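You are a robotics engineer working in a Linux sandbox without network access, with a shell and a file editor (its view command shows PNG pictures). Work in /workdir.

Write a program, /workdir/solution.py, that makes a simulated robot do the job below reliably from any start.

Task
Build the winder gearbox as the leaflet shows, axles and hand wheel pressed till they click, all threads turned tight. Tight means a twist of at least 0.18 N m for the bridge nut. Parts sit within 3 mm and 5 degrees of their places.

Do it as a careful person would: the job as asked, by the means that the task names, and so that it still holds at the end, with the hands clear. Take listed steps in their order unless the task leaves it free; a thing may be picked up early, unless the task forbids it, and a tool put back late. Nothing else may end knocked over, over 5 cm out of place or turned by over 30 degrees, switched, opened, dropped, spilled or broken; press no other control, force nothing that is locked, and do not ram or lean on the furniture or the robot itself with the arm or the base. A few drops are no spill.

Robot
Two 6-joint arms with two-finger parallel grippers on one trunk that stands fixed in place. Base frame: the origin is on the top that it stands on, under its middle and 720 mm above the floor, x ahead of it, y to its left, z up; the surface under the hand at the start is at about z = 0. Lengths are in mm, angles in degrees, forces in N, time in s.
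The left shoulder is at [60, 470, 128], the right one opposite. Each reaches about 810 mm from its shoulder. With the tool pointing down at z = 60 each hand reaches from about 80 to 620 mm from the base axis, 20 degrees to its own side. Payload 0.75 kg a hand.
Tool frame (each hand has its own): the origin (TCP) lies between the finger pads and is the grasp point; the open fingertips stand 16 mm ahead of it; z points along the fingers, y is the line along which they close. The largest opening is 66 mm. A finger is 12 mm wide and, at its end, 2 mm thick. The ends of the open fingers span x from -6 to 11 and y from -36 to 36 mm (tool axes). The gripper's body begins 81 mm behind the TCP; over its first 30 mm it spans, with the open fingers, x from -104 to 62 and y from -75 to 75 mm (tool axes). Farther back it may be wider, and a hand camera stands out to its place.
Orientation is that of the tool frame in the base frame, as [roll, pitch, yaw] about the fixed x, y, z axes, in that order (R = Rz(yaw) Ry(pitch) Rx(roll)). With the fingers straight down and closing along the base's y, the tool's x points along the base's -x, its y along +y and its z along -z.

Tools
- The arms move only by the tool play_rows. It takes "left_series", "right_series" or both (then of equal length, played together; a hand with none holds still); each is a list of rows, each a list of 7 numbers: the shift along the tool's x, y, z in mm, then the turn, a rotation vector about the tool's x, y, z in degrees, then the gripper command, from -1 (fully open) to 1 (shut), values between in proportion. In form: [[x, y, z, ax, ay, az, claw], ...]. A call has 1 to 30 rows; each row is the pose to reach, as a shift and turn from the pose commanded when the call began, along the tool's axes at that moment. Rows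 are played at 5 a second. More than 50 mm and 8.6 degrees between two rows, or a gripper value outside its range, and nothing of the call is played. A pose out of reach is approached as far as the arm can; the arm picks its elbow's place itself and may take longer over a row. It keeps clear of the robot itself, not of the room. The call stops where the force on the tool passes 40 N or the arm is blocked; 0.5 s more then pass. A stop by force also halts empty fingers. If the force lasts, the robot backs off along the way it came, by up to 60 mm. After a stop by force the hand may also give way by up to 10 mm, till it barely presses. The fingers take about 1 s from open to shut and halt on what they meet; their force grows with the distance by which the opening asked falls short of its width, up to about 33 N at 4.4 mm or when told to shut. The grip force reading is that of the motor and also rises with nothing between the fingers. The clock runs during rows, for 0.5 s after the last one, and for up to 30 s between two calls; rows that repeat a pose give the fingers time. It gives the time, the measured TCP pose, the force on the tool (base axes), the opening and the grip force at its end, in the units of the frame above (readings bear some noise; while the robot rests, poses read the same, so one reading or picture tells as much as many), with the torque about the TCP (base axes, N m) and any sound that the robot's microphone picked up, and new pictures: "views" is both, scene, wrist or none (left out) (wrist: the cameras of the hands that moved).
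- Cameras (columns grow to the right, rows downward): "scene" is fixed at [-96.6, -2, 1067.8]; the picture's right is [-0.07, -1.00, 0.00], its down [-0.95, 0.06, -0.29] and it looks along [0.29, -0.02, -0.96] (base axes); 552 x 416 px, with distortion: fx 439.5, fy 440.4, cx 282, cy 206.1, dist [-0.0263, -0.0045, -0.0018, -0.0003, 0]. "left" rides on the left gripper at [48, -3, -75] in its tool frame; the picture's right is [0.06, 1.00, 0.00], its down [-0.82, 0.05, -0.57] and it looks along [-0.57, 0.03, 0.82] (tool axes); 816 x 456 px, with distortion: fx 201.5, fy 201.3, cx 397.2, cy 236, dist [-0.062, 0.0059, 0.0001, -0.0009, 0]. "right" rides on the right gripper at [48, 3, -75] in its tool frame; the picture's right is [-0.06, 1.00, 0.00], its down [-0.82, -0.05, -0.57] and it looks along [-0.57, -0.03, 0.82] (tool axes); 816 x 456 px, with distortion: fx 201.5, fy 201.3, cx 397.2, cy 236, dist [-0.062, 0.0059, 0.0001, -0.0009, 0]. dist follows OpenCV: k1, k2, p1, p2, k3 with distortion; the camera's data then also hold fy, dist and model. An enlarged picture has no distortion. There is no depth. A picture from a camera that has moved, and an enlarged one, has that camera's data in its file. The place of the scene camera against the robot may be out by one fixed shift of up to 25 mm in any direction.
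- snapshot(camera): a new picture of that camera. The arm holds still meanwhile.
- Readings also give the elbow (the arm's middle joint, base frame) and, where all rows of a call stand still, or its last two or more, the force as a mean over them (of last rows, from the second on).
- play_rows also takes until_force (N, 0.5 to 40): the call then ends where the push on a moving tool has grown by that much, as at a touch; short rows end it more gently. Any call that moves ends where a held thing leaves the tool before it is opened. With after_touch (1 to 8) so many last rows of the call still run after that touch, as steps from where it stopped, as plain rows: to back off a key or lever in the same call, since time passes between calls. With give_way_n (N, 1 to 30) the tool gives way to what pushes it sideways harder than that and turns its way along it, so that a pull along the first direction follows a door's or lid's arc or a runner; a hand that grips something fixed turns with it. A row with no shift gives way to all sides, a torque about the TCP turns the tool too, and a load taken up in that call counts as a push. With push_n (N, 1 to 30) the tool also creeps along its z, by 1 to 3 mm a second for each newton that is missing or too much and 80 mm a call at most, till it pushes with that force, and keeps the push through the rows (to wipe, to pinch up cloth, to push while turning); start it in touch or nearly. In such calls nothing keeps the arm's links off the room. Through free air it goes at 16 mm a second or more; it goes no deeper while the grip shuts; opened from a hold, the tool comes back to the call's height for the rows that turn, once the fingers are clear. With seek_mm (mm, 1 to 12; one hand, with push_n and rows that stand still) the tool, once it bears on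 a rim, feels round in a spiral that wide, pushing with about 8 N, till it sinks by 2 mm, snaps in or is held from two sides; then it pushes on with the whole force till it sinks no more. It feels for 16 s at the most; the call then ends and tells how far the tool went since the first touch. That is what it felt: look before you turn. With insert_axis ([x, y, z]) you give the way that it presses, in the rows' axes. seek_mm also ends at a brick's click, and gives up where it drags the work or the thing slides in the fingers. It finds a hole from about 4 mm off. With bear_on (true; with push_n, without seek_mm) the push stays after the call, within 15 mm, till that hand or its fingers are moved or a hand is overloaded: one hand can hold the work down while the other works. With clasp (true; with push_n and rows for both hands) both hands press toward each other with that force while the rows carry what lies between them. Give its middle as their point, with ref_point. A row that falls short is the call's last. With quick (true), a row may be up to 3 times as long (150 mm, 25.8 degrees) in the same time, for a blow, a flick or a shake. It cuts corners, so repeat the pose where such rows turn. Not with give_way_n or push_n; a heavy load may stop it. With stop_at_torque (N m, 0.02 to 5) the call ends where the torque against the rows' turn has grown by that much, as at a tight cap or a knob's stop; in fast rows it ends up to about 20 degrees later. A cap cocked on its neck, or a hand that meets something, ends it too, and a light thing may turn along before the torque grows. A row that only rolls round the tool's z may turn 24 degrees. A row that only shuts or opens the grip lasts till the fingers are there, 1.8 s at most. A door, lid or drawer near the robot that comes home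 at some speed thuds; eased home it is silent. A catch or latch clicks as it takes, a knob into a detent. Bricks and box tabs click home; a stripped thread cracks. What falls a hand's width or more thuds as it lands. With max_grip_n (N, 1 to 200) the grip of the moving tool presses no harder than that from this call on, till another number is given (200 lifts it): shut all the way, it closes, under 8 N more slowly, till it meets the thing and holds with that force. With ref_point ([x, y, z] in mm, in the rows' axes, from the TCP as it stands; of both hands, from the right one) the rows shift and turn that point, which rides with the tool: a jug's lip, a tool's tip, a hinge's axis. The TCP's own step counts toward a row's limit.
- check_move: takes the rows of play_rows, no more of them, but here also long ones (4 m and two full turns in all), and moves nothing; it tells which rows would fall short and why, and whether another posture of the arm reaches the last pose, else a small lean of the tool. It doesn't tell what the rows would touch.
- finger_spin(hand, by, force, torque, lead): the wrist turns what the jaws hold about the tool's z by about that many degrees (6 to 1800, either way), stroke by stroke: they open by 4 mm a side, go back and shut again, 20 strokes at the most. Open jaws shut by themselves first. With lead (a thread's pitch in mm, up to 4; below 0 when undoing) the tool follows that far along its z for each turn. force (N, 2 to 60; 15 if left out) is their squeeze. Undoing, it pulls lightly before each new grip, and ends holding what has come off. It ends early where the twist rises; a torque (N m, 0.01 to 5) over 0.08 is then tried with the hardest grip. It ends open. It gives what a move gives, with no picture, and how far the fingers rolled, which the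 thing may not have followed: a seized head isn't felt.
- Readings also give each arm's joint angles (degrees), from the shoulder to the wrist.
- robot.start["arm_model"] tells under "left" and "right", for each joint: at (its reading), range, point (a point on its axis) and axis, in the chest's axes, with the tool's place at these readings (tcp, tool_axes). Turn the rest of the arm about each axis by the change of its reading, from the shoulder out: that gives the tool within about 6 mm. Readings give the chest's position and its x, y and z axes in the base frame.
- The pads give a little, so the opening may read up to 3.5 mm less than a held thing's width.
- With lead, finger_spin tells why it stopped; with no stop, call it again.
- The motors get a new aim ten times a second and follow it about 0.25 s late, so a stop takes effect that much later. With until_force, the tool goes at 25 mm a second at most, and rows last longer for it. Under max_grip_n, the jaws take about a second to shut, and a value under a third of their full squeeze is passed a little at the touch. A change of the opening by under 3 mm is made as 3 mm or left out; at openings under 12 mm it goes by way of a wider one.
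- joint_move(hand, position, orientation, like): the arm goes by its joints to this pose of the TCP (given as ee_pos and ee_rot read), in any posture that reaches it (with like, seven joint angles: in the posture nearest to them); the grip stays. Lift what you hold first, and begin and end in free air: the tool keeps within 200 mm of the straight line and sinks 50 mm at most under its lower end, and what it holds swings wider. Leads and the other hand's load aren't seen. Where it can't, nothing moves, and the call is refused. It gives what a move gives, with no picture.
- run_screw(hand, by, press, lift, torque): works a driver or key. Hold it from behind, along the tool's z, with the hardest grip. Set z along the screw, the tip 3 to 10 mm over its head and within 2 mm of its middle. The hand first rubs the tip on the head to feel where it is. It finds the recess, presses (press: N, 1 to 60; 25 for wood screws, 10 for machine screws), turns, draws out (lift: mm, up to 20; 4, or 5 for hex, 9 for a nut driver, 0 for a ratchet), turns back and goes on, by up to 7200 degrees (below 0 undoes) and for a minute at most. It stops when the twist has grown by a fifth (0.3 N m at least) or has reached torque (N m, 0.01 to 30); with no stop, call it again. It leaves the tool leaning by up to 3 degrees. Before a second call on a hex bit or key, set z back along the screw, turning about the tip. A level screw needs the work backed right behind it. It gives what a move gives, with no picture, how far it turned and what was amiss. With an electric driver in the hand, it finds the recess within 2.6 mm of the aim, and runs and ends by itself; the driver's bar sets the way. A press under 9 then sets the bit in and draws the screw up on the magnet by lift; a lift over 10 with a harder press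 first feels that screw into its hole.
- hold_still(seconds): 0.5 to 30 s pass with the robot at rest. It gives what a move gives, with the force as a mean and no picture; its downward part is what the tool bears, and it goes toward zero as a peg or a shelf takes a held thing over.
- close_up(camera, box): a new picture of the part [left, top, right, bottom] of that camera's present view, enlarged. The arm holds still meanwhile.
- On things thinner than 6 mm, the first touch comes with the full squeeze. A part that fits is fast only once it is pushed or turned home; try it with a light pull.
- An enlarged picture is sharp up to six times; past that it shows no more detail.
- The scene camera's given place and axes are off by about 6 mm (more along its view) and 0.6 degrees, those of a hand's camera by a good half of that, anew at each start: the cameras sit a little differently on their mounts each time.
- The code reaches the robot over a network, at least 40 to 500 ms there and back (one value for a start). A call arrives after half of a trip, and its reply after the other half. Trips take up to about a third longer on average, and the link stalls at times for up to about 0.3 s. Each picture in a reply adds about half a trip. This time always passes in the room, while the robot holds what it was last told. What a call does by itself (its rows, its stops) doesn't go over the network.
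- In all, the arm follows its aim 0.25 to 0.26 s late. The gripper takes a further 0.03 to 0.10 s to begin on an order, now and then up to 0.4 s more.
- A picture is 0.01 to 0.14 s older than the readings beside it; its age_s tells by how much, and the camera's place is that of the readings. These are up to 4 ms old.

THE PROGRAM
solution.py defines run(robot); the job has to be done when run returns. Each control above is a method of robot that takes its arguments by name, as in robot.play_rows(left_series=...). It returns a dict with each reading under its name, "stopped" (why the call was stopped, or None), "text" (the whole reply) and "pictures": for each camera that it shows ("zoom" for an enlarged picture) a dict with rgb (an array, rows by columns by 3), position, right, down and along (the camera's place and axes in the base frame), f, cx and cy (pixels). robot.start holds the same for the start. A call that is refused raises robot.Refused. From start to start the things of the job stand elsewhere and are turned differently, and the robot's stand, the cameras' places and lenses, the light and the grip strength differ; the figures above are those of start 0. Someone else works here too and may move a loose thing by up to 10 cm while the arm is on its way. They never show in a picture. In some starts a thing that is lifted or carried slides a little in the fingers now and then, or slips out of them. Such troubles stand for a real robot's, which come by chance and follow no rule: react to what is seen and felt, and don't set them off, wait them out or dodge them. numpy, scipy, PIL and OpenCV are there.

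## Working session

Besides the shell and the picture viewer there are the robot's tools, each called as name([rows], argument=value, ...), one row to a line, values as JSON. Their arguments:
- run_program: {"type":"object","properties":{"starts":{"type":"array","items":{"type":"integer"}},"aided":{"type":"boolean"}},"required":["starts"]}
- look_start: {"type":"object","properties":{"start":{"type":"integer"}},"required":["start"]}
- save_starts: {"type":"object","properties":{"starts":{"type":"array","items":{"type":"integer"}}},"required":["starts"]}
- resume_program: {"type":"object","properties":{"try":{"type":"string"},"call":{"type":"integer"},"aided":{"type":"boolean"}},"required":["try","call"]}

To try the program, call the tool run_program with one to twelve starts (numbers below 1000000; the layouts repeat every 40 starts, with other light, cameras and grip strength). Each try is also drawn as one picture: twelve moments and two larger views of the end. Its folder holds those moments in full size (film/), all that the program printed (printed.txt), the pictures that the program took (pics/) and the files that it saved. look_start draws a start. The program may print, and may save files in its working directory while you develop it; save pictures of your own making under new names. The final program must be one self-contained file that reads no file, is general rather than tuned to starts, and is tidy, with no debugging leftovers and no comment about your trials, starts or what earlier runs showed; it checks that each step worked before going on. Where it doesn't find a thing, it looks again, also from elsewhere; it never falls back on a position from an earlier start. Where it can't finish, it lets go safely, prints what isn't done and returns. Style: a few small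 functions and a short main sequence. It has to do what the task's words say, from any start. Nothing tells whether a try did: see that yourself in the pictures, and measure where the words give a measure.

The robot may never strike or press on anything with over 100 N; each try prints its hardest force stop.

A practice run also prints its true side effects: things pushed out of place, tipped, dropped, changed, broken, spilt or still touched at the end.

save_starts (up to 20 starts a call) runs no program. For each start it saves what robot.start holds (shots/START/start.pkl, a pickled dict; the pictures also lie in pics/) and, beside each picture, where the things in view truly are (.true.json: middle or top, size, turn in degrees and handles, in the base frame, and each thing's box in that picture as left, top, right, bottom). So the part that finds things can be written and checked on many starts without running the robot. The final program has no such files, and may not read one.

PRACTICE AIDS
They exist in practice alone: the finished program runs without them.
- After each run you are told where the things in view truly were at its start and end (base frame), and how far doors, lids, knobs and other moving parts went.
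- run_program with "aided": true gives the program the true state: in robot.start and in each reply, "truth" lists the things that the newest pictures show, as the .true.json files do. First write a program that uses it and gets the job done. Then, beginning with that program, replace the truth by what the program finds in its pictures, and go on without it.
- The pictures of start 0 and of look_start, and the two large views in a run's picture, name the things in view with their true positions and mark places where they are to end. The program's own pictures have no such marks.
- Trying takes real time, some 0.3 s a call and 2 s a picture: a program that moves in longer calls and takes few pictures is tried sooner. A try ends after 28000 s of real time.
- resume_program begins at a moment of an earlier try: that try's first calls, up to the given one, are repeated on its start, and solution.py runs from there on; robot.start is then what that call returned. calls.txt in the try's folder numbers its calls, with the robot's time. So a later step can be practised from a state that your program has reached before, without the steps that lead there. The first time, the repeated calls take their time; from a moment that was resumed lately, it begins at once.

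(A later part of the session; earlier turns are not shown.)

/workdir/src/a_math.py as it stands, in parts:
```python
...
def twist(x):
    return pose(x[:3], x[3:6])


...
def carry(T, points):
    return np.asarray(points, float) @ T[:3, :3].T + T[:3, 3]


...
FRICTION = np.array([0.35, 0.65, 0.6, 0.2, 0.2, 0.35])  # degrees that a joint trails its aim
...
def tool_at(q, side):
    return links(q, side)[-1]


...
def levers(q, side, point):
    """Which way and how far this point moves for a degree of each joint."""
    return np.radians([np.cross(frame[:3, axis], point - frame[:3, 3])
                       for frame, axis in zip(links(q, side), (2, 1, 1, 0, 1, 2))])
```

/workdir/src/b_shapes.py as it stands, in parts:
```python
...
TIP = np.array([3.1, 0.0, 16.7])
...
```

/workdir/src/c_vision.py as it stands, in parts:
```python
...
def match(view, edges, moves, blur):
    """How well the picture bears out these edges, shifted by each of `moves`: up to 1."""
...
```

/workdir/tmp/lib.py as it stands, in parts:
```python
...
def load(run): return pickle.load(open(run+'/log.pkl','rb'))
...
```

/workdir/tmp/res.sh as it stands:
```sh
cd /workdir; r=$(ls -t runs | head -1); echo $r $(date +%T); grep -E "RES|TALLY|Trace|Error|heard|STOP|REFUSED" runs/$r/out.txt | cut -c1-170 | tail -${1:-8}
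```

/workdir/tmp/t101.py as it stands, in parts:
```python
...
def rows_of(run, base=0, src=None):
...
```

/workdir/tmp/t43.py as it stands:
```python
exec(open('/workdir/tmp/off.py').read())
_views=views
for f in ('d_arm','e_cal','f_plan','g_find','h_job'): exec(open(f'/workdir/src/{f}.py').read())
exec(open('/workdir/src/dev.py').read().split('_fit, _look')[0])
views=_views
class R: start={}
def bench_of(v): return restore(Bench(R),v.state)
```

```bash
cd /workdir && sh tmp/res.sh 50
```

```text
079_start11 01:17:39
[827] RES spot [160. 320.   0.] 167.65
[831] RES down lead [-0.09  1.07  1.16 -0.01  0.09 -0.09] tau [0.02 2.54 5.16 0.06 1.47 0.05] F [4.1, -6.6, 9.7] tip [158.37 322.03   0.31]
[832] RES j0 lead [ 0.88  1.04  1.19  0.29  0.08 -0.02] tau [1.12 2.4  3.78 0.9  0.88 0.02] F [-3.4, -6.6, 10.3] tip [158.38 321.89   0.32]
[833] RES j0 lead [ 1.43  1.09  1.14  1.01  0.18 -0.16] tau [ 1.99  3.61  5.21  1.35  0.55 -0.2 ] F [-6.6, -8.8, 18.9] tip [158.57 321.88   0.28]
[834] RES j0 lead [ 1.95  1.05  1.15  1.74  0.2  -0.15] tau [ 2.69  3.34  5.78  2.21  1.11 -0.04] F [-8.9, -14.2, 15.7] tip [158.83 321.89   0.23]
[835] RES j0 lead [ 0.17  1.15  1.07  1.59  0.28 -0.32] tau [0.84 3.52 5.83 1.24 1.02 0.24] F [-1.7, -8.6, 16.9] tip [159.07 322.2    0.23]
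[836] RES j0 lead [-0.29  1.21  1.05  0.03  0.25  0.4 ] tau [-0.55  3.1   4.13 -0.26  0.43  0.13] F [3.2, -0.3, 15.7] tip [158.81 322.28   0.33]
[837] RES j0 lead [-1.08  1.25  1.01 -0.43  0.27  0.12] tau [-1.14  3.04  5.03 -0.57  0.88  0.29] F [7.2, -1.6, 14.3] tip [158.69 322.34   0.3 ]
[838] RES j0 lead [-1.88  1.29  0.97 -0.88  0.3  -0.16] tau [-2.05  3.9   5.46 -1.48  0.24  0.24] F [10.7, 3.0, 21.4] tip [158.58 322.4    0.28]
[839] RES j0 lead [-2.14  1.27  0.97 -1.9   0.23 -0.02] tau [-2.79  3.73  3.92 -2.39 -0.74  0.06] F [12.8, 9.5, 23.2] tip [158.28 322.34   0.3 ]
[840] RES j0 lead [-0.43  1.22  1.02 -1.75  0.22  0.08] tau [-0.76  3.48  3.4  -1.14 -0.59 -0.16] F [3.4, 4.6, 21.2] tip [158.28 322.12   0.31]
[841] RES j0 lead [ 0.25  1.08  1.15 -0.45  0.11 -0.14] tau [ 0.05  2.82  2.65 -0.31 -0.41 -0.15] F [-0.6, 2.0, 16.9] tip [158.45 322.08   0.28]
[842] RES j3 lead [ 0.23  1.05  1.18  0.56  0.11 -0.06] tau [ 0.66  3.09  3.57  0.57 -0.23  0.05] F [-3.5, -2.2, 18.5] tip [158.55 321.98   0.28]
[843] RES j3 lead [ 0.46  1.02  1.22  1.27  0.1  -0.04] tau [0.63 3.27 4.16 0.95 0.19 0.21] F [-3.4, -3.8, 17.9] tip [158.73 321.82   0.36]
[844] RES j3 lead [1.07 1.02 1.23 1.58 0.08 0.54] tau [ 0.95  3.37  2.74  1.22 -0.73  0.17] F [-7.8, -0.3, 21.1] tip [158.66 321.7    0.42]
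[845] RES j3 lead [ 0.98  0.98  1.26  0.21 -0.    0.26] tau [ 1.03  3.13  2.37  0.81 -0.7  -0.02] F [-7.3, 0.3, 19.4] tip [158.56 321.8    0.41]
[846] RES j3 lead [ 0.23  0.99  1.25 -0.43 -0.01  0.12] tau [ 0.09  3.17  3.98 -0.13  0.17 -0.02] F [0.4, -1.2, 17.1] tip [158.51 321.99   0.37]
[847] RES j3 lead [-0.22  0.98  1.27 -0.85 -0.03 -0.02] tau [-0.34  3.39  3.95 -0.48  0.05 -0.03] F [2.0, 1.0, 18.5] tip [158.45 321.92   0.4 ]
[848] RES j3 lead [-0.82  0.99  1.24 -1.15 -0.02 -0.4 ] tau [-0.84  3.39  4.26 -1.11  0.21 -0.13] F [5.5, 2.1, 18.1] tip [158.42 322.04   0.35]
[849] RES j3 lead [-0.96  1.01  1.23 -1.97 -0.04  0.04] tau [-1.37  3.57  5.21 -1.57  0.6  -0.07] F [9.3, 1.6, 18.1] tip [158.31 322.11   0.36]
[850] RES j3 lead [-0.95  0.97  1.27 -0.47 -0.03  0.05] tau [-0.71  2.63  4.33 -0.51  1.08  0.16] F [5.4, -2.0, 10.7] tip [158.41 321.91   0.36]
[851] RES j3 lead [-0.36  1.03  1.21  0.31  0.07  0.23] tau [-0.21  2.45  4.91  0.12  1.33  0.19] F [4.2, -5.9, 9.7] tip [158.47 321.88   0.32]
[852] RES j4 lead [-0.11  1.01  1.24 -0.01  0.58 -0.2 ] tau [0.06 2.09 3.69 0.04 1.25 0.07] F [2.1, -4.2, 6.9] tip [158.45 322.05   0.39]
[853] RES j4 lead [ 0.02  0.97  1.27 -0.14  0.77  0.1 ] tau [-0.25  2.33  4.69 -0.36  1.7  -0.01] F [5.4, -5.0, 6.9] tip [157.63 323.12   0.44]
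[854] RES j4 lead [-0.03  1.06  1.15 -0.01  1.   -0.05] tau [-0.07  2.5   5.89 -0.17  2.47  0.05] F [6.3, -8.6, 5.3] tip [156.33 324.77   0.31]
[855] RES j4 lead [ 0.02  1.05  1.15 -0.01  0.11 -0.1 ] tau [-0.15  3.15  3.45 -0.14 -0.1   0.01] F [0.4, 0.9, 17.7] tip [156.23 324.67   0.31]
[856] RES j4 lead [-0.02  1.11  1.08  0.12 -0.68 -0.23] tau [ 0.24  3.98  4.97  0.39 -0.01  0.18] F [-1.4, -2.4, 22.8] tip [156.06 324.54   0.23]
[857] RES j4 lead [-0.15  1.21  1.01  0.25 -1.2  -0.44] tau [ 0.15  5.29  5.28  0.2  -1.18  0.07] F [-2.9, 1.8, 34.5] tip [156.1  324.61   0.24]
[858] RES j4 lead [-0.02  1.37  0.88  0.13 -1.63 -0.22] tau [-0.07  4.79  4.54 -0.04 -1.33  0.01] F [-1.9, 3.3, 32.3] tip [156.02 324.58   0.26]
[859] STOP stopped in row 2 (left hand): the force on the tool passed its limit at 48 N (the readings are from after the stop); the commanded pose is now the measured one
[859] Traceback (most recent call last):
```

```bash
cd /workdir && cat > tmp/t102.py <<'EOF'
exec(open('/workdir/tmp/t101.py').read())
S=[]
st=pickle.load(open('/workdir/runs/075_start11/s826.pkl','rb')); fault=st['arms'][0]['fault']
for run,a,b in (('079_start11',831,858),('078_start11',911,917)):
    D=[d for d in rows_of(run,826,'075_start11') if d[1]==1]
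    for p,d in zip(D,D[1:]):
        if a<=d[0]<=b:
            q=d[2]+fault[:6]; tip=carry(tool_at(q,1),TIP)
            S.append((d[0],d[4],np.clip((d[2]-p[2])/0.1,-1,1),np.degrees(levers(q,1,tip))/1000,d[6]))
def res(x,show=False):
    K=np.r_[x[0],4.5,x[1:4]]; f=x[4:9]; out=[]
    for n,lead,sg,J,Fr in S:
        l=lead[:5]-f*sg[:5]-(x[9:14] if n>900 else 0); w=1/(0.08+f*(1-abs(sg[:5]))*0.6)
        A=J[:5]/K[:,None]; F=np.linalg.lstsq(A*w[:,None],l*w,rcond=None)[0]
        out.append((A@F-l)*w)
        if show: print(n,-F,Fr,(A@F-l))
    return np.r_[np.concatenate(out),(f-FRICTION[:5])/0.1,x[9:14]/0.25]
x=least_squares(res,np.r_[0.9,4,0.8,1.5,FRICTION[:5],np.zeros(5)],loss='soft_l1').x
res(x,True); print(x)
EOF
python3 tmp/t102.py
```

```text
831 [  2.13   2.01  17.31] [  4.10  -6.60   9.70] [  0.11   0.01  -0.17  -0.35   0.01]
832 [ -2.87  -3.15  29.63] [ -3.40  -6.60  10.30] [ -0.05   0.02  -0.15   0.04   0.00]
833 [ -7.82  -5.27  22.50] [ -6.60  -8.80  18.90] [ -0.01   0.00  -0.03   0.00   0.00]
834 [-11.02  -9.58  30.21] [ -8.90 -14.20  15.70] [  0.04   0.00   0.04  -0.04   0.00]
835 [ -7.97  -6.39  16.11] [ -1.70  -8.60  16.90] [  0.91  -0.02   0.06  -0.07  -0.00]
836 [  1.54  -1.55  21.76] [  3.20  -0.30  15.70] [ -0.13  -0.00   0.04   0.12  -0.00]
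837 [  5.43   1.80  25.45] [  7.20  -1.60  14.30] [  0.10  -0.04   0.27  -0.09  -0.00]
838 [  9.81   4.41  25.31] [ 10.70   3.00  21.40] [  0.32  -0.06   0.35  -0.29  -0.00]
839 [ 15.11   5.90  30.21] [ 12.80   9.50  23.20] [ -0.00  -0.07   0.37   0.00  -0.00]
840 [  9.53   3.57  35.10] [  3.40   4.60  21.20] [ -0.34  -0.01   0.23   0.20  -0.00]
841 [  2.69  -1.44  38.13] [ -0.60   2.00  16.90] [ -0.04   0.03  -0.03   0.03   0.01]
842 [ -2.65  -2.94  29.89] [ -3.50  -2.20  18.50] [  0.25   0.01  -0.11  -0.11   0.00]
843 [ -6.29  -5.35  29.46] [ -3.40  -3.80  17.90] [  0.09   0.06  -0.25  -0.08   0.00]
844 [ -9.76  -7.18  27.07] [ -7.80  -0.30  21.10] [ -0.08   0.08  -0.18   0.07   0.00]
845 [ -2.78  -3.75  29.38] [ -7.30   0.30  19.40] [ -0.15   0.02  -0.22   0.08   0.00]
846 [  1.56   0.38  25.06] [  0.40  -1.20  17.10] [ -0.02   0.05  -0.20   0.02   0.00]
847 [  4.71   2.46  27.19] [  2.00   1.00  18.50] [  0.00   0.08  -0.28  -0.00   0.00]
848 [  7.55   5.04  25.50] [  5.50   2.10  18.10] [  0.18   0.06  -0.14  -0.16   0.00]
849 [ 11.14   7.29  23.76] [  9.30   1.60  18.10] [ -0.15   0.02  -0.23   0.14   0.00]
850 [  4.47   2.75  30.43] [  5.40  -2.00  10.70] [  0.33   0.02  -0.31  -0.14   0.01]
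851 [ -0.81   0.32  19.46] [  4.20  -5.90   9.70] [  0.05   0.01  -0.23  -0.04   0.01]
852 [  2.68  -4.26  24.80] [  2.10  -4.20   6.90] [ -0.25   0.03  -0.09   0.22   0.00]
853 [  3.37  -5.28  24.40] [  5.40  -5.00   6.90] [ -0.38   0.01  -0.03   0.34   0.00]
854 [  2.85  -6.29  10.12] [  6.30  -8.60   5.30] [  0.35  -0.07   0.30  -0.06  -0.09]
855 [  0.13  -1.57  27.08] [  0.40   0.90  17.70] [ -0.13   0.01  -0.06   0.11   0.00]
856 [ -4.20   2.56  24.93] [ -1.40  -2.40  22.80] [  0.41   0.01  -0.14  -0.05   0.01]
857 [ -3.87   5.91  25.86] [ -2.90   1.80  34.50] [  0.52   0.03  -0.23  -0.45   0.01]
858 [ -6.22   7.55  30.32] [ -1.90   3.30  32.30] [ -0.23  -0.00   0.00   0.20  -0.00]
911 [  1.20  -5.00   6.02] [  0.70  -1.90   5.60] [ -0.06   0.10  -0.04   0.09   0.00]
912 [  4.62  -8.23  10.19] [  1.50   1.40  10.90] [ -0.01   0.00  -0.05  -0.03   0.00]
913 [  3.37 -10.11  15.52] [  0.70   1.30  18.60] [  0.04  -0.09   0.30  -0.01  -0.05]
914 [  4.81 -13.10  19.93] [ -0.50  -1.90  22.30] [  0.23  -0.12   0.06  -0.01  -0.06]
915 [  5.73 -14.74  24.75] [  1.10  -0.20  27.90] [  0.05  -0.04  -0.08  -0.06  -0.01]
916 [  6.05 -16.96  30.72] [  1.40  -1.50  34.80] [ -0.02   0.09  -0.06   0.00   0.01]
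917 [  9.75 -22.35  35.07] [  0.40  -1.30  39.40] [  0.01  -0.06   0.11   0.05  -0.00]
[  1.59   5.41   1.21   1.19   0.37  -0.47   0.53   0.20  -0.27   0.02  -0.30   0.29   0.06  -0.09]
```

```bash
cd /workdir && grep -l "press hand wheel" runs/0[4-7]*/out.txt | tr '\n' ' '; cat > tmp/t103.py <<'EOF'
exec(open('/workdir/tmp/t101.py').read())
import re
K=np.array([1.4,4.5,3.8,0.78,1.55,0.2])
def show(run,base=0,src=None,what='hand wheel'):
    out=open(f'/workdir/runs/{run}/out.txt').read().split('\n')
    D={d[0]:d for d in rows_of(run,base,src)}
    heard={}
    for l in out:
        m=re.match(r'\[(\d+)\] heard: (.*)',l)
        if m: heard[int(m[1])]=m[2]
    st=pickle.load(open(sorted(__import__('glob').glob(f'/workdir/runs/{run}/s*.pkl'))[-1],'rb'))
    on=False
    for l in out:
        if '] press ' in l: on=what in l; print(run,l) if on else 0
        m=re.match(r'\[(\d+)\]   (bear|ease) (\S+)',l)
        if on and m and int(m[1]) in D:
            n=int(m[1]); _,side,q,_,lead,_,F,_=D[n]; fault=st['arms'][side<0]['fault']
            qq=q+fault[:6]; T=tool_at(qq,side)@twist(fault[6:]); p=carry(T,TIP+(4*(what=='hand wheel'),0,0)); J=np.degrees(levers(qq,side,p))/1000
            Fz=max(0,K[1]*(lead[1]-0.3)/-J[1,2])
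            lat=[(K[j]*lead[j]+Fz*J[j,2])/norm(J[j,:2]) for j in (3,4)]
            print(n,m[2],'lead',lead,'Fz %.1f lat %5.1f %5.1f'%(Fz,*lat),'lever mm',J[3:5,2]*1000,F,heard.get(n,''))
if sys.argv[0].endswith('t103.py'):
    for r in sys.argv[1:]: show(r)
EOF
python3 tmp/t103.py 052_start1 052_start3 052_start11 052_start10 | cut -c1-190
```

```text
runs/040_start12/out.txt runs/041_start12/out.txt runs/042_start12/out.txt runs/044_start12/out.txt runs/048_start2/out.txt runs/048_start5/out.txt runs/048_start6/out.txt runs/048_start7/out.txt runs/048_start8/out.txt runs/051_start2/out.txt runs/052_start1/out.txt runs/052_start10/out.txt runs/052_start11/out.txt runs/052_start3/out.txt runs/056_start11/out.txt 052_start1 [811] press hand wheel -72.70 left 120
052_start1 [824] press hand wheel -72.70 left 120
052_start3 [798] press hand wheel -72.70 right 240
052_start3 [813] press hand wheel -72.70 right 240
052_start11 [779] press hand wheel -72.70 left 120
052_start11 [794] press hand wheel -72.70 left 120
052_start10 [1082] press hand wheel -72.70 right 255
```

```bash
cd /workdir && grep -A22 "press hand wheel" runs/052_start1/out.txt | cut -c1-150 | head -60
```

```text
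[811] press hand wheel -72.70 left 120
[813]   fit see_bed 379 0.80 [0.28 0.36 0.03 0.01]
[813]   bed 0.89
[813] leaning [0. 0. 0.]
[815]   centre [ 0.07 -1.28]
[816]   centre [ 0.26 -1.61]
[817]   centre [ 0.16 -0.28]
[819] heard: pop
[819]   bear 5.21 [ 0.01 -0.14  0.26 -0.01 -0.52 -0.02] [-0.1, 1.0, 9.4] [-0.17, 0.05, -0.07] [ 1.86 -3.56  0.93]
[820]   bear 9.51 [ 0.01 -0.04  0.05 -0.01 -0.31 -0.  ] [2.7, -3.0, 14.0] [0.02, 0.17, -0.04] [ 2.41 -4.34  1.1 ]
[821]   bear 13.00 [ 0.01 -0.05  0.05 -0.11 -0.19 -0.28] [-1.2, 0.3, 16.3] [0.08, 0.13, 0.04] [ 2.4  -4.91  1.25]
[822] heard: snap
[822]   bear 16.51 [-0.03 -0.04  0.25  0.   -0.21 -0.14] [2.1, -2.4, 20.2] [0.08, 0.12, 0.03] [ 1.99 -4.71  0.25]
[822] click True 16.51 [2.1, -2.4, 20.2] [ 1.99 -4.71  0.25]
[822] pushed [-1.08 -0.68  0.09]
[823]   ease [-0.   -1.06  0.54 -0.12 -0.46 -0.21] [3.1, -5.0, -2.7] [ 1.5  -4.85  6.78]
[824] press hand wheel -72.70 left 120
[826]   fit see_bed 449 0.85 [ 0.15  0.09 -0.19  0.03]
[826]   bed 0.91
[826] leaning [0. 0. 0.]
[828]   centre [-0.48  0.12]
[830]   bear 3.20 [-0.01 -0.03  0.06 -0.11 -0.23 -0.01] [4.9, -7.4, 9.9] [0.1, 0.05, -0.02] [ 1.68 -3.33  0.21]
[831]   bear 6.53 [ 0.02 -0.03  0.06 -0.   -0.12  0.01] [2.8, -3.7, 11.8] [0.07, 0.18, -0.06] [ 1.91 -3.46  0.23]
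[832]   bear 9.93 [ 0.   -0.02  0.02  0.    0.1   0.01] [-3.5, 7.3, 10.7] [-0.2, 0.0, -0.03] [ 1.69 -3.03  0.31]
[833]   bear 13.22 [ 0.01  0.01 -0.03  0.    0.02  0.01] [1.7, -0.7, 16.4] [-0.06, 0.02, 0.01] [ 1.79 -3.03  0.41]
[834]   bear 16.25 [ 0.04 -0.07  0.11 -0.1  -0.14 -0.05] [0.0, 1.0, 19.6] [-0.15, -0.02, -0.01] [ 1.8  -3.07  0.44]
[835]   bear 19.95 [ 0.02 -0.08  0.14 -0.   -0.15  0.01] [1.8, -1.9, 22.9] [-0.26, 0.15, -0.03] [ 1.92 -3.    0.46]
[836]   bear 23.76 [ 0.01  0.01 -0.03  0.    0.02  0.01] [1.7, -2.9, 27.7] [0.02, 0.17, -0.03] [ 2.02 -3.    0.56]
[837]   bear 26.79 [ 0.03 -0.03  0.05 -0.11 -0.11 -0.06] [4.4, -6.2, 31.5] [0.06, 0.2, -0.03] [ 2.02 -3.24  0.6 ]
[838]   bear 30.16 [ 0.09 -0.06  0.08 -0.2  -0.01  0.02] [1.9, -1.0, 33.3] [-0.29, 0.03, 0.03] [ 1.9  -2.98  0.73]
[838] click False 30.16 [1.9, -1.0, 33.3] [ 1.9  -2.98  0.73]
[838] pushed [ 0.44  0.11 -0.56]
[839]   ease [-0.01 -1.08  0.75 -0.01 -0.37  0.07] [3.3, -6.6, -2.1] [ 1.01 -1.83  6.27]
[840] press axle -36.35 left 90
[842]   fit see_bed 261 0.92 [ 0.    0.8  -0.3  -0.05]
[842]   bed 0.90
[842] leaning [0.  0.4 0. ]
[844]   centre [-1.19 -2.63]
[845]   centre [ 0.04 -2.78]
```

```bash
cd /workdir && cat > tmp/t104.py <<'EOF'
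import pickle
L=pickle.load(open('/workdir/runs/052_start1/log.pkl','rb'))
for n in range(740,822):
    c,k,r=L[n]
    if c=='joint_move' or r.get('stopped') or 'out of reach' in r.get('text',''): print(n,c,k.get('hand'),r.get('stopped'))
print(L[819][2]['text'])
EOF
python3 tmp/t104.py
```

```text
764 play_rows None stopped in row 30 (right hand): the torque grew by the amount asked; the commanded pose is now the measured one
771 joint_move right None
time: 1810.7
left_ee_pos: [321.1, 54.6, 105.2]
left_ee_rot: [176.8, -1.2, 119.0]
left_ft_force: [-0.1, 1.0, 9.4]
left_mean force: [2.05, -2.3, 9.72]
left_moment: [-0.17, 0.05, -0.07]
left_gripper_width: 0.0
left_finger_force: 26.3
left_joint angles: [59.2, 29.5, 0.0, 71.0, -3.3, 80.6, -1.3]
left_elbow: [162.2, 299.0, 360.0]
right_ee_pos: [258.8, -463.7, 233.9]
right_ee_rot: [-179.5, 2.2, -180.0]
right_ft_force: [1.0, 0.7, 0.3]
right_mean force: [1.06, 0.07, 0.12]
right_moment: [0.01, 0.01, 0.0]
right_gripper_width: 52.7
right_finger_force: 0.1
right_joint angles: [2.5, -31.8, 0.0, 118.2, -0.6, 91.6, 2.4]
right_elbow: [-47.9, -474.9, 414.0]
left joints allow a turn about the tool's z of: [170.0, -170.0]
chest position: [-0.1, 0.2, 127.9]
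chest axes: [[1.0, 0.0, 0.0001], [0.0, 1.0, 0.0], [-0.0001, 0.0, 1.0]]
heard: pop
```

```bash
cd /workdir && for r in runs/05[3-9]* runs/06* runs/07[0-5]*; do echo $r $(head -1 $r/out.txt | cut -c1-40) bear=$(grep -c "  bear" $r/out.txt) pops=$(grep -c "heard: pop" $r/out.txt) $(grep TALLY $r/out.txt | cut -c1-120); done
```

```text
runs/053_start11 [742] fit see_bed 207 0.72 [ 0. -0.2 bear=0 pops=1
runs/054_start11 [907] ===== end t 2052.60 bear=0 pops=0
runs/055_start11 [741] after travel [-0.27 1.13 -0.86 -0 bear=0 pops=0
runs/056_start11 [738] move hand wheel [ 234.89 -277.54 bear=7 pops=1
runs/057_start11 [220] fit see_bed 606 0.87 [0.77 0.13 bear=242 pops=22 [1195] TALLY {'L1R0': [10, 0, 7], 'L1R1': [10, 0, 4], 'L1R2': [10, 0, 0], 'L1R3': [10, 0, 5], 'L0R0': [10, 0, 6], 'L0R2'
runs/058_start11 [784] fit see_bed 455 0.77 [-0.08 0.4 bear=0 pops=0 [793] TALLY {'LPRP': [1, 1, 0]}
runs/059_start11 [784] fit see_bed 455 0.76 [-0.09 0.4 bear=0 pops=0 [789] TALLY {'L1R2': [1, 1, 0]} [801] TALLY {'L1R2': [1, 0, 0]}
runs/060_start11 [804] fit see_bed 464 0.80 [-0.06 0.0 bear=0 pops=0
runs/061_start11 [804] fit see_bed 464 0.80 [-0.06 0.0 bear=0 pops=0
runs/062_start11 [784] fit see_bed 454 0.78 [-0.18 0.5 bear=7 pops=1 [795] TALLY {'L0R2': [1, 0, 1]}
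runs/063_start11 [784] fit see_bed 454 0.78 [-0.19 0.6 bear=0 pops=0
runs/064_start11 [784] fit see_bed 454 0.78 [-0.18 0.5 bear=0 pops=1
runs/065_start11 [784] fit see_bed 451 0.78 [-0.2 0.4 bear=0 pops=1
runs/066_start11 [784] fit see_bed 451 0.78 [-0.2 0.4 bear=0 pops=1
runs/067_start11 [784] fit see_bed 455 0.76 [-0.09 0.4 bear=0 pops=1
runs/068_start11 [220] fit see_bed 601 0.84 [ 0.53 0.0 bear=0 pops=13 [571] TALLY {'L2R4': [8, 0, 5], 'L2R6': [8, 0, 0], 'L1R4': [8, 0, 2], 'L2R7': [8, 0, 6]}
runs/069_start11 [784] fit see_bed 455 0.76 [-0.09 0.4 bear=0 pops=0
runs/070_start11 [784] fit see_bed 454 0.78 [-0.19 0.6 bear=0 pops=1
runs/071_start11 [784] fit see_bed 454 0.78 [-0.19 0.6 bear=0 pops=1
runs/072_start11 [784] fit see_bed 454 0.78 [-0.19 0.6 bear=0 pops=0
runs/073_start11 [784] fit see_bed 454 0.78 [-0.19 0.6 bear=0 pops=1
runs/074_start11 [784] fit see_bed 449 0.78 [-0.15 0.4 bear=0 pops=1
runs/075_start11 [784] fit see_bed 454 0.78 [-0.19 0.6 bear=0 pops=1
```

```bash
cd /workdir && cat > tmp/t105.py <<'EOF'
exec(open('/workdir/tmp/t101.py').read())
import re
K=np.array([1.4,4.5,3.8,0.78,1.55,0.2])
def show(run,base,src,a,b,dx=4):
    L=pickle.load(open(f'/workdir/runs/{run}/log.pkl','rb'))
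    st=pickle.load(open(f'/workdir/runs/{src}/s{base:03d}.pkl','rb')); q0=None; print(run)
    for n,side,q,_,lead,_,F,rows in sorted(rows_of(run,base,src),key=first):
        if not a<=n<=b: continue
        fault=st['arms'][side<0]['fault']; qq=q+fault[:6]; T=tool_at(qq,side)@twist(fault[6:]); p=carry(T,TIP+(dx,0,0)); J=np.degrees(levers(qq,side,p))/1000
        Fz=max(0,F[2]-2)
        lat=[(K[j]*lead[j]+Fz*J[j,2])/norm(J[j,:2]) for j in (3,4)]
        heard=[l[7:] for l in L[n-base][2]['text'].split('\n') if l.startswith('heard')]
        print(n,'%2d'%rows,'lead',lead[:5],'dq',(q-(q if q0 is None else q0))[:5],'Fz %4.1f lat %4.1f %4.1f'%(F[2],*lat),'z %.1f'%p[2],*heard); q0=q
    print('lever',J[3:5,2]*1000)
if sys.argv[0].endswith('t105.py'):
    for r in ('062','064','065','066','069','070','071','072','073','074'): show(r+'_start11',781,'056_start11',786,802)
EOF
python3 tmp/t105.py | cut -c1-150 | head -120
```

```text
062_start11
786  5 lead [  0.38   0.76   0.39   0.04  -0.09] dq [  0.00   0.00   0.00   0.00   0.00] Fz  3.2 lat  0.1 -0.6 z 95.7
787  8 lead [  0.01   0.78   0.08  -0.10  -0.01] dq [ -0.01   0.37  -0.09   0.10   0.01] Fz  0.6 lat -0.4 -0.1 z 93.2
788  3 lead [  0.02   0.87   0.33  -0.10  -0.20] dq [ -0.02   0.27   0.02   0.10   0.22] Fz  1.2 lat -0.4 -1.4 z 91.1
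789  3 lead [  0.01   1.18   0.42  -0.11  -0.10] dq [  0.01   0.03  -0.03   0.00  -0.10] Fz  6.3 lat -0.4 -0.7 z 91.0
790  3 lead [  0.03   1.54   0.63  -0.11  -0.08] dq [ -0.01  -0.01   0.01  -0.00  -0.00] Fz  9.4 lat -0.4 -0.7 z 91.0
791  3 lead [  0.03   1.82   0.98  -0.12  -0.18] dq [  0.00   0.07  -0.09  -0.00   0.12] Fz 12.7 lat -0.4 -1.4 z 90.9
792  3 lead [  0.03   2.16   1.21  -0.12  -0.19] dq [ -0.01   0.02  -0.02  -0.00   0.01] Fz 15.8 lat -0.4 -1.5 z 90.9
793  3 lead [  0.03   2.53   1.44  -0.13  -0.21] dq [  0.01  -0.03   0.00  -0.00   0.03] Fz 20.2 lat -0.4 -1.6 z 91.1
794  3 lead [  0.01   2.75   1.72  -0.13  -0.26] dq [  0.02   0.14  -0.01  -0.00   0.07] Fz 23.7 lat -0.4 -2.0 z 90.1 snap
795  3 lead [ -0.13  -0.54  -0.20   0.02   0.06] dq [  0.13  -9.45   0.26  -0.02  -0.02] Fz -5.1 lat  0.1  0.4 z 161.4 pop
lever [  0.99 -35.26]
064_start11
786  5 lead [  0.29   0.85   0.14  -0.21   0.16] dq [  0.00   0.00   0.00   0.00   0.00] Fz  3.1 lat -0.8  1.1 z 95.0
787  2 lead [  0.00  -0.03  -0.01   0.10  -0.32] dq [ -0.00   0.03   0.01  -0.10  -0.46] Fz -2.4 lat  0.4 -2.3 z 94.7
788  2 lead [ -0.02   0.02  -0.00  -0.03  -0.38] dq [  0.02  -0.05  -0.01   0.42  -0.44] Fz -2.0 lat -0.1 -2.7 z 95.2
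789  2 lead [  0.02   0.03   0.02  -0.19  -0.01] dq [ -0.04  -0.01  -0.03  -0.20  -0.37] Fz -2.1 lat -0.7 -0.1 z 95.4
790  2 lead [ -0.01  -0.05   0.16  -0.07  -0.22] dq [  0.03   0.08  -0.14  -0.11   0.76] Fz -1.1 lat -0.3 -1.6 z 95.4
791  8 lead [  0.04   0.77  -0.05  -0.11   0.10] dq [ -0.04   0.35   0.05   0.11  -0.10] Fz  1.0 lat -0.4  0.7 z 92.5
792  2 lead [ -0.02   0.93   0.18  -0.03   0.17] dq [  0.02   0.12   0.11   0.00  -0.13] Fz  4.4 lat -0.1  1.2 z 91.0
793  2 lead [ -0.02   1.32   0.50  -0.05   0.20] dq [ -0.01   0.02  -0.02  -0.00   0.01] Fz  8.2 lat -0.2  1.3 z 91.0
794  2 lead [ -0.01   1.55   1.05  -0.07  -0.15] dq [ -0.01   0.17  -0.26  -0.01   0.39] Fz 11.2 lat -0.2 -1.3 z 90.9
795  2 lead [ -0.02   1.93   1.36  -0.10  -0.13] dq [  0.01   0.03  -0.03   0.00  -0.00] Fz 14.8 lat -0.3 -1.2 z 90.8
796  2 lead [  0.01   2.24   1.54  -0.11   0.01] dq [ -0.03  -0.02   0.04   0.00  -0.12] Fz 19.0 lat -0.4 -0.3 z 90.7
797  2 lead [  0.01   2.54   1.75  -0.16   0.05] dq [  0.00   0.01   0.01   0.00  -0.02] Fz 21.2 lat -0.5 -0.1 z 90.6
798  2 lead [ -0.07   2.73   2.00  -0.08   0.06] dq [  0.09   0.11  -0.04  -0.11   0.02] Fz 24.2 lat -0.2 -0.0 z 89.9 snap
799  2 lead [ -0.08   2.75   1.97  -0.08   0.07] dq [  0.01  -0.02   0.02   0.00  -0.01] Fz 23.1 lat -0.2  0.0 z 89.9
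800  2 lead [ -0.08   2.75   1.97  -0.08   0.07] dq [  0.00   0.00   0.00   0.00   0.00] Fz 23.1 lat -0.2  0.0 z 89.9
801  2 lead [ -0.08   2.75   1.97  -0.08   0.07] dq [  0.00   0.00   0.00   0.00   0.00] Fz 23.8 lat -0.2  0.0 z 89.9
802  3 lead [ -0.11   0.36  -1.51   0.12   0.86] dq [  0.11 -10.35   1.57  -0.11  -0.82] Fz  0.1 lat  0.4  6.3 z 161.5 pop
lever [  0.32 -40.43]
065_start11
786  6 lead [  0.19   0.84   0.28   0.01  -0.05] dq [  0.00   0.00   0.00   0.00   0.00] Fz  3.0 lat  0.0 -0.4 z 94.8
787  2 lead [  0.02  -0.02  -0.04   0.02  -0.02] dq [ -0.02   0.01   0.04  -0.01   0.55] Fz -1.6 lat  0.1 -0.2 z 94.4
788  8 lead [ -0.00   0.57   0.01  -0.10  -0.18] dq [  0.00   0.43  -0.01   0.10   0.18] Fz -1.2 lat -0.4 -1.3 z 91.2
789  2 lead [ -0.00   0.94   0.45  -0.00  -0.35] dq [  0.00   0.11  -0.17  -0.00   0.35] Fz  2.3 lat -0.0 -2.5 z 91.2 pop
790  2 lead [ -0.00   1.31   0.76  -0.01  -0.14] dq [  0.00   0.03  -0.02   0.00  -0.20] Fz 10.6 lat -0.0 -1.0 z 91.1
791  2 lead [  0.05   1.64   1.13  -0.11  -0.36] dq [ -0.05   0.07  -0.08   0.10   0.21] Fz 12.1 lat -0.4 -2.5 z 91.0
792  2 lead [  0.05   1.99   1.45  -0.15  -0.35] dq [ -0.00   0.05  -0.04   0.00  -0.01] Fz 16.9 lat -0.5 -2.4 z 90.8
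793  2 lead [ -0.00   2.16   1.64  -0.06  -0.20] dq [  0.05   0.13   0.02  -0.10  -0.15] Fz 19.3 lat -0.2 -1.4 z 89.7 snap
794  3 lead [ -0.12  -0.27   0.09   0.13  -0.72] dq [  0.12  -9.72  -0.04  -0.13   0.76] Fz -4.2 lat  0.5 -5.2 z 163.9
lever [ -0.13 -32.67]
066_start11
786  6 lead [  0.24   0.80   0.34  -0.10   0.03] dq [  0.00   0.00   0.00   0.00   0.00] Fz  3.2 lat -0.4  0.2 z 95.0
787  2 lead [  0.01   0.01  -0.05   0.11   0.18] dq [ -0.01  -0.01   0.05   0.63  -0.14] Fz -0.3 lat  0.4  1.3 z 94.8
788  8 lead [ -0.01   0.55   0.05  -0.10  -0.26] dq [  0.01   0.50  -0.05   0.10   0.26] Fz -1.6 lat -0.4 -1.9 z 91.2
789  2 lead [ -0.01   1.04   0.29  -0.06   0.03] dq [  0.01   0.01  -0.00   0.00  -0.01] Fz  2.9 lat -0.2  0.2 z 91.1
790  2 lead [ -0.00   1.42   0.60  -0.12  -0.05] dq [ -0.01   0.01  -0.02  -0.00   0.11] Fz  7.8 lat -0.4 -0.4 z 91.1
791  2 lead [ -0.02   1.79   0.93  -0.08  -0.04] dq [  0.02   0.03  -0.03  -0.10   0.00] Fz 11.8 lat -0.2 -0.4 z 91.1
792  2 lead [ -0.03   2.18   1.23  -0.13  -0.02] dq [  0.01   0.01  -0.01  -0.00   0.00] Fz 16.6 lat -0.3 -0.3 z 91.1
793  2 lead [ -0.04   2.44   1.45  -0.17   0.03] dq [  0.01   0.04  -0.00   0.00  -0.04] Fz 19.8 lat -0.4  0.0 z 90.8
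794  2 lead [ -0.05   2.63   1.68  -0.21   0.04] dq [  0.01   0.12  -0.02   0.00   0.00] Fz 21.0 lat -0.6  0.1 z 89.9 snap
795  2 lead [ -0.05   2.63   1.68  -0.21   0.04] dq [  0.00   0.00   0.00   0.00   0.00] Fz 21.3 lat -0.6  0.1 z 89.9
796  2 lead [ -0.04   2.61   1.71  -0.21   0.03] dq [ -0.01   0.02  -0.02  -0.00   0.01] Fz 20.6 lat -0.6  0.0 z 89.9
797  2 lead [ -0.04   2.61   1.71  -0.21   0.03] dq [  0.00   0.00   0.00   0.00   0.00] Fz 21.5 lat -0.6  0.0 z 89.9
798  3 lead [ -0.13  -0.59   1.02   0.16  -1.32] dq [  0.13  -9.40  -0.97  -0.16   1.36] Fz -4.8 lat  0.6 -9.7 z 167.1 pop
lever [  2.03 -35.63]
069_start11
786  5 lead [  0.41   0.78   0.29  -0.24   0.08] dq [  0.00   0.00   0.00   0.00   0.00] Fz  3.2 lat -0.9  0.5 z 95.1
787  2 lead [ -0.01  -0.06   0.05  -0.14  -0.42] dq [  0.01   0.06  -0.05  -0.10  -0.31] Fz -1.8 lat -0.5 -3.0 z 94.9
788  2 lead [  0.00  -0.00   0.02  -0.15  -0.27] dq [ -0.01  -0.06   0.03   0.01  -0.58] Fz -2.2 lat -0.6 -2.0 z 95.2
789  2 lead [ -0.02   0.01   0.04   0.04  -0.20] dq [  0.02  -0.01  -0.02  -0.00   0.23] Fz -2.2 lat  0.2 -1.5 z 95.4
790  8 lead [  0.03   0.85   0.05  -0.00   0.02] dq [ -0.03   0.27  -0.05   0.00  -0.02] Fz  1.7 lat -0.0  0.1 z 93.6
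791  2 lead [  0.03   0.75   0.28  -0.01  -0.05] dq [ -0.03   0.30   0.01  -0.00   0.09] Fz  2.7 lat -0.0 -0.4 z 91.2
792  2 lead [  0.03   1.08   0.66  -0.02  -0.14] dq [  0.00   0.07  -0.09  -0.00   0.12] Fz  4.8 lat -0.1 -1.1 z 91.1
793  2 lead [  0.03   1.49   0.94  -0.04  -0.01] dq [ -0.01  -0.01   0.01   0.00  -0.10] Fz 12.0 lat -0.1 -0.3 z 91.1
794  2 lead [  0.04   1.86   1.29  -0.05  -0.09] dq [ -0.01   0.04  -0.06  -0.00   0.12] Fz 14.4 lat -0.2 -1.0 z 91.1
795  2 lead [  0.03   2.17   1.48  -0.07   0.05] dq [  0.01  -0.01   0.03   0.00  -0.13] Fz 19.7 lat -0.3 -0.1 z 91.0
796  2 lead [  0.03   2.47   1.69  -0.07  -0.03] dq [ -0.00  -0.00   0.00  -0.00   0.10] Fz 18.4 lat -0.3 -0.6 z 91.0
797  2 lead [  0.03   2.71   1.79  -0.08   0.18] dq [  0.00   0.06   0.13   0.00  -0.19] Fz 25.9 lat -0.3  0.8 z 89.9 snap
798  2 lead [  0.02   2.70   1.80  -0.08   0.18] dq [  0.01   0.01  -0.01  -0.00   0.00] Fz 25.4 lat -0.3  0.8 z 89.9
799  2 lead [  0.03   2.79   1.66  -0.08   0.33] dq [ -0.01  -0.09   0.14   0.00  -0.15] Fz 25.2 lat -0.3  1.8 z 89.9
800  2 lead [  0.03   2.79   1.66  -0.08   0.33] dq [  0.00   0.00   0.00   0.00   0.00] Fz 24.5 lat -0.3  1.8 z 89.9
801  2 lead [ -0.07  -0.94  -0.09   0.03   0.00] dq [  0.07  -2.05  -0.62   0.00  -0.04] Fz -5.1 lat  0.1  0.0 z 109.1
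lever [ -0.00 -15.48]
070_start11
786  5 lead [  0.00   0.82   0.22  -0.10   0.22] dq [  0.00   0.00   0.00   0.00   0.00] Fz  3.1 lat -0.4  1.5 z 95.0
787  8 lead [  0.03   0.73   0.09  -0.10  -0.06] dq [ -0.03   0.34  -0.09   0.10   0.05] Fz  0.5 lat -0.4 -0.4 z 92.8
788  2 lead [ -0.01   0.91   0.24  -0.11   0.01] dq [  0.01   0.14   0.05   0.10   0.01] Fz  1.9 lat -0.4  0.1 z 91.5
789  2 lead [ -0.01   1.20   0.60  -0.12  -0.13] dq [  0.00   0.11  -0.08  -0.00   0.16] Fz  7.3 lat -0.4 -1.0 z 91.0 pop
790  2 lead [ -0.02   1.65   0.81  -0.12   0.01] dq [  0.01  -0.06   0.08   0.00  -0.13] Fz 11.8 lat -0.4 -0.0 z 91.0
791  2 lead [ -0.02   2.02   1.16  -0.12  -0.08] dq [ -0.01   0.04  -0.06  -0.00   0.12] Fz 14.7 lat -0.4 -0.7 z 91.0
792  2 lead [ -0.01   2.30   1.40  -0.13   0.02] dq [ -0.00   0.02  -0.03   0.00  -0.09] Fz 20.6 lat -0.4 -0.1 z 91.0
793  2 lead [  0.01   2.40   1.67  -0.24  -0.13] dq [ -0.02   0.20  -0.06   0.10   0.16] Fz 20.1 lat -0.8 -1.1 z 89.8 snap
794  2 lead [ -0.04  -0.35  -0.50   0.23  -0.06] dq [  0.04  -2.64  -0.20  -0.20   0.04] Fz -4.6 lat  0.9 -0.5 z 111.2
lever [  0.68 -12.46]
071_start11
786  5 lead [  0.11   0.81   0.32   0.01   0.04] dq [  0.00   0.00   0.00   0.00   0.00] Fz  3.1 lat  0.0  0.2 z 95.2
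787  2 lead [  0.06  -0.07   0.04   0.09  -0.14] dq [ -0.06   0.07  -0.04   0.73  -0.02] Fz -1.7 lat  0.3 -1.0 z 94.9
788  8 lead [ -0.04   0.70  -0.03  -0.00  -0.01] dq [  0.04   0.36   0.03   0.00   0.01] Fz -1.2 lat -0.0 -0.1 z 92.0
789  2 lead [  0.03   0.93   0.30  -0.16   0.04] dq [ -0.03   0.12  -0.01   0.10  -0.02] Fz  2.7 lat -0.6  0.3 z 91.0
790  2 lead [  0.04   1.29   0.64  -0.23  -0.07] dq [ -0.01   0.04  -0.06  -0.00   0.12] Fz  6.9 lat -0.8 -0.5 z 91.0
791  2 lead [  0.01   1.67   0.94  -0.19  -0.04] dq [  0.03   0.02  -0.01  -0.10  -0.01] Fz 11.4 lat -0.6 -0.4 z 91.0 pop
792  2 lead [  0.01   1.99   1.37  -0.23  -0.17] dq [  0.01   0.09  -0.14  -0.00   0.15] Fz 18.1 lat -0.7 -1.4 z 91.0
793  2 lead [  0.02   2.31   1.52  -0.27  -0.04] dq [ -0.01  -0.03   0.06   0.00  -0.13] Fz 18.8 lat -0.8 -0.5 z 90.9
794  2 lead [ -0.04   2.59   1.74  -0.22   0.00] dq [  0.06   0.02   0.00  -0.10  -0.02] Fz 22.1 lat -0.7 -0.2 z 90.7
795  2 lead [ -0.07   2.85   1.90  -0.21   0.01] dq [  0.04   0.04   0.06  -0.00   0.00] Fz 24.5 lat -0.6 -0.1 z 90.1 snap
796  3 lead [ -0.04  -0.30  -0.53   0.08   0.01] dq [  0.04  -2.70  -0.17  -0.10  -0.04] Fz -5.9 lat  0.3  0.1 z 111.7
lever [  1.75 -13.21]
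072_start11
786  5 lead [  0.08   0.69   0.50  -0.09  -0.24] dq [  0.00   0.00   0.00   0.00   0.00] Fz  3.2 lat -0.4 -1.7 z 95.6
787  2 lead [  0.05  -0.01  -0.03  -0.24  -0.12] dq [ -0.05   0.01   0.04  -0.72  -0.34] Fz -1.3 lat -0.9 -0.8 z 95.4
788  2 lead [  0.03   0.00  -0.02  -0.14   0.24] dq [  0.02  -0.01  -0.01  -0.10  -0.08] Fz  0.0 lat -0.5  1.7 z 95.5
789  2 lead [  0.01  -0.01   0.03   0.10  -0.14] dq [  0.02   0.01  -0.06  -0.01   0.75] Fz -2.6 lat  0.4 -1.0 z 95.6
790  2 lead [  0.05   0.02   0.07  -0.03  -0.50] dq [ -0.03  -0.03  -0.03   0.32  -0.14] Fz -3.0 lat -0.1 -3.6 z 96.0
791  2 lead [  0.02   0.00   0.11  -0.18  -0.55] dq [  0.02   0.01  -0.04  -0.10  -0.27] Fz -1.3 lat -0.7 -3.9 z 96.1
792  8 lead [  0.04   0.85  -0.01  -0.11   0.27] dq [ -0.04   0.37   0.00   0.11  -0.27] Fz  3.0 lat -0.4  1.9 z 93.3
793  2 lead [ -0.00   0.79   0.28  -0.06  -0.02] dq [  0.00   0.26   0.01   0.10   0.04] Fz  3.3 lat -0.2 -0.2 z 91.3
794  2 lead [ -0.00   1.19   0.56  -0.02   0.01] dq [  0.00   0.01   0.01   0.00  -0.02] Fz  7.5 lat -0.1 -0.0 z 91.2
795  2 lead [  0.01   1.58   0.85   0.02   0.03] dq [ -0.02   0.01   0.00   0.00  -0.01] Fz 13.3 lat  0.0  0.1 z 91.1
796  2 lead [  0.00   1.95   1.18   0.05   0.13] dq [  0.01   0.03  -0.04   0.00  -0.09] Fz 17.6 lat  0.1  0.7 z 91.1
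797  2 lead [ -0.01   2.26   1.38   0.09   0.04] dq [  0.01  -0.01   0.01  -0.00   0.09] Fz 17.6 lat  0.3  0.1 z 91.1
798  2 lead [  0.00   2.53   1.58   0.14  -0.00] dq [ -0.01   0.03   0.01  -0.00   0.06] Fz 19.0 lat  0.4 -0.2 z 90.8
799  2 lead [ -0.01   2.72   1.81   0.15   0.21] dq [  0.01   0.11  -0.01   0.00  -0.20] Fz 23.5 lat  0.5  1.1 z 90.0 snap
800  2 lead [ -0.01   2.72   1.81   0.15   0.21] dq [  0.00   0.00   0.00   0.00   0.00] Fz 24.6 lat  0.5  1.1 z 90.0
801  2 lead [ -0.01   2.72   1.81   0.15   0.21] dq [  0.00   0.00   0.00   0.00   0.00] Fz 24.4 lat  0.5  1.1 z 90.0
802  2 lead [  0.04   2.72   1.81   0.05   0.20] dq [ -0.05   0.00   0.00   0.10   0.00] Fz 23.9 lat  0.1  1.1 z 90.0
lever [ -0.79  -3.43]
073_start11
786  5 lead [  0.08   0.84   0.23   0.01   0.10] dq [  0.00   0.00   0.00   0.00   0.00] Fz  3.2 lat  0.0  0.7 z 95.2
```

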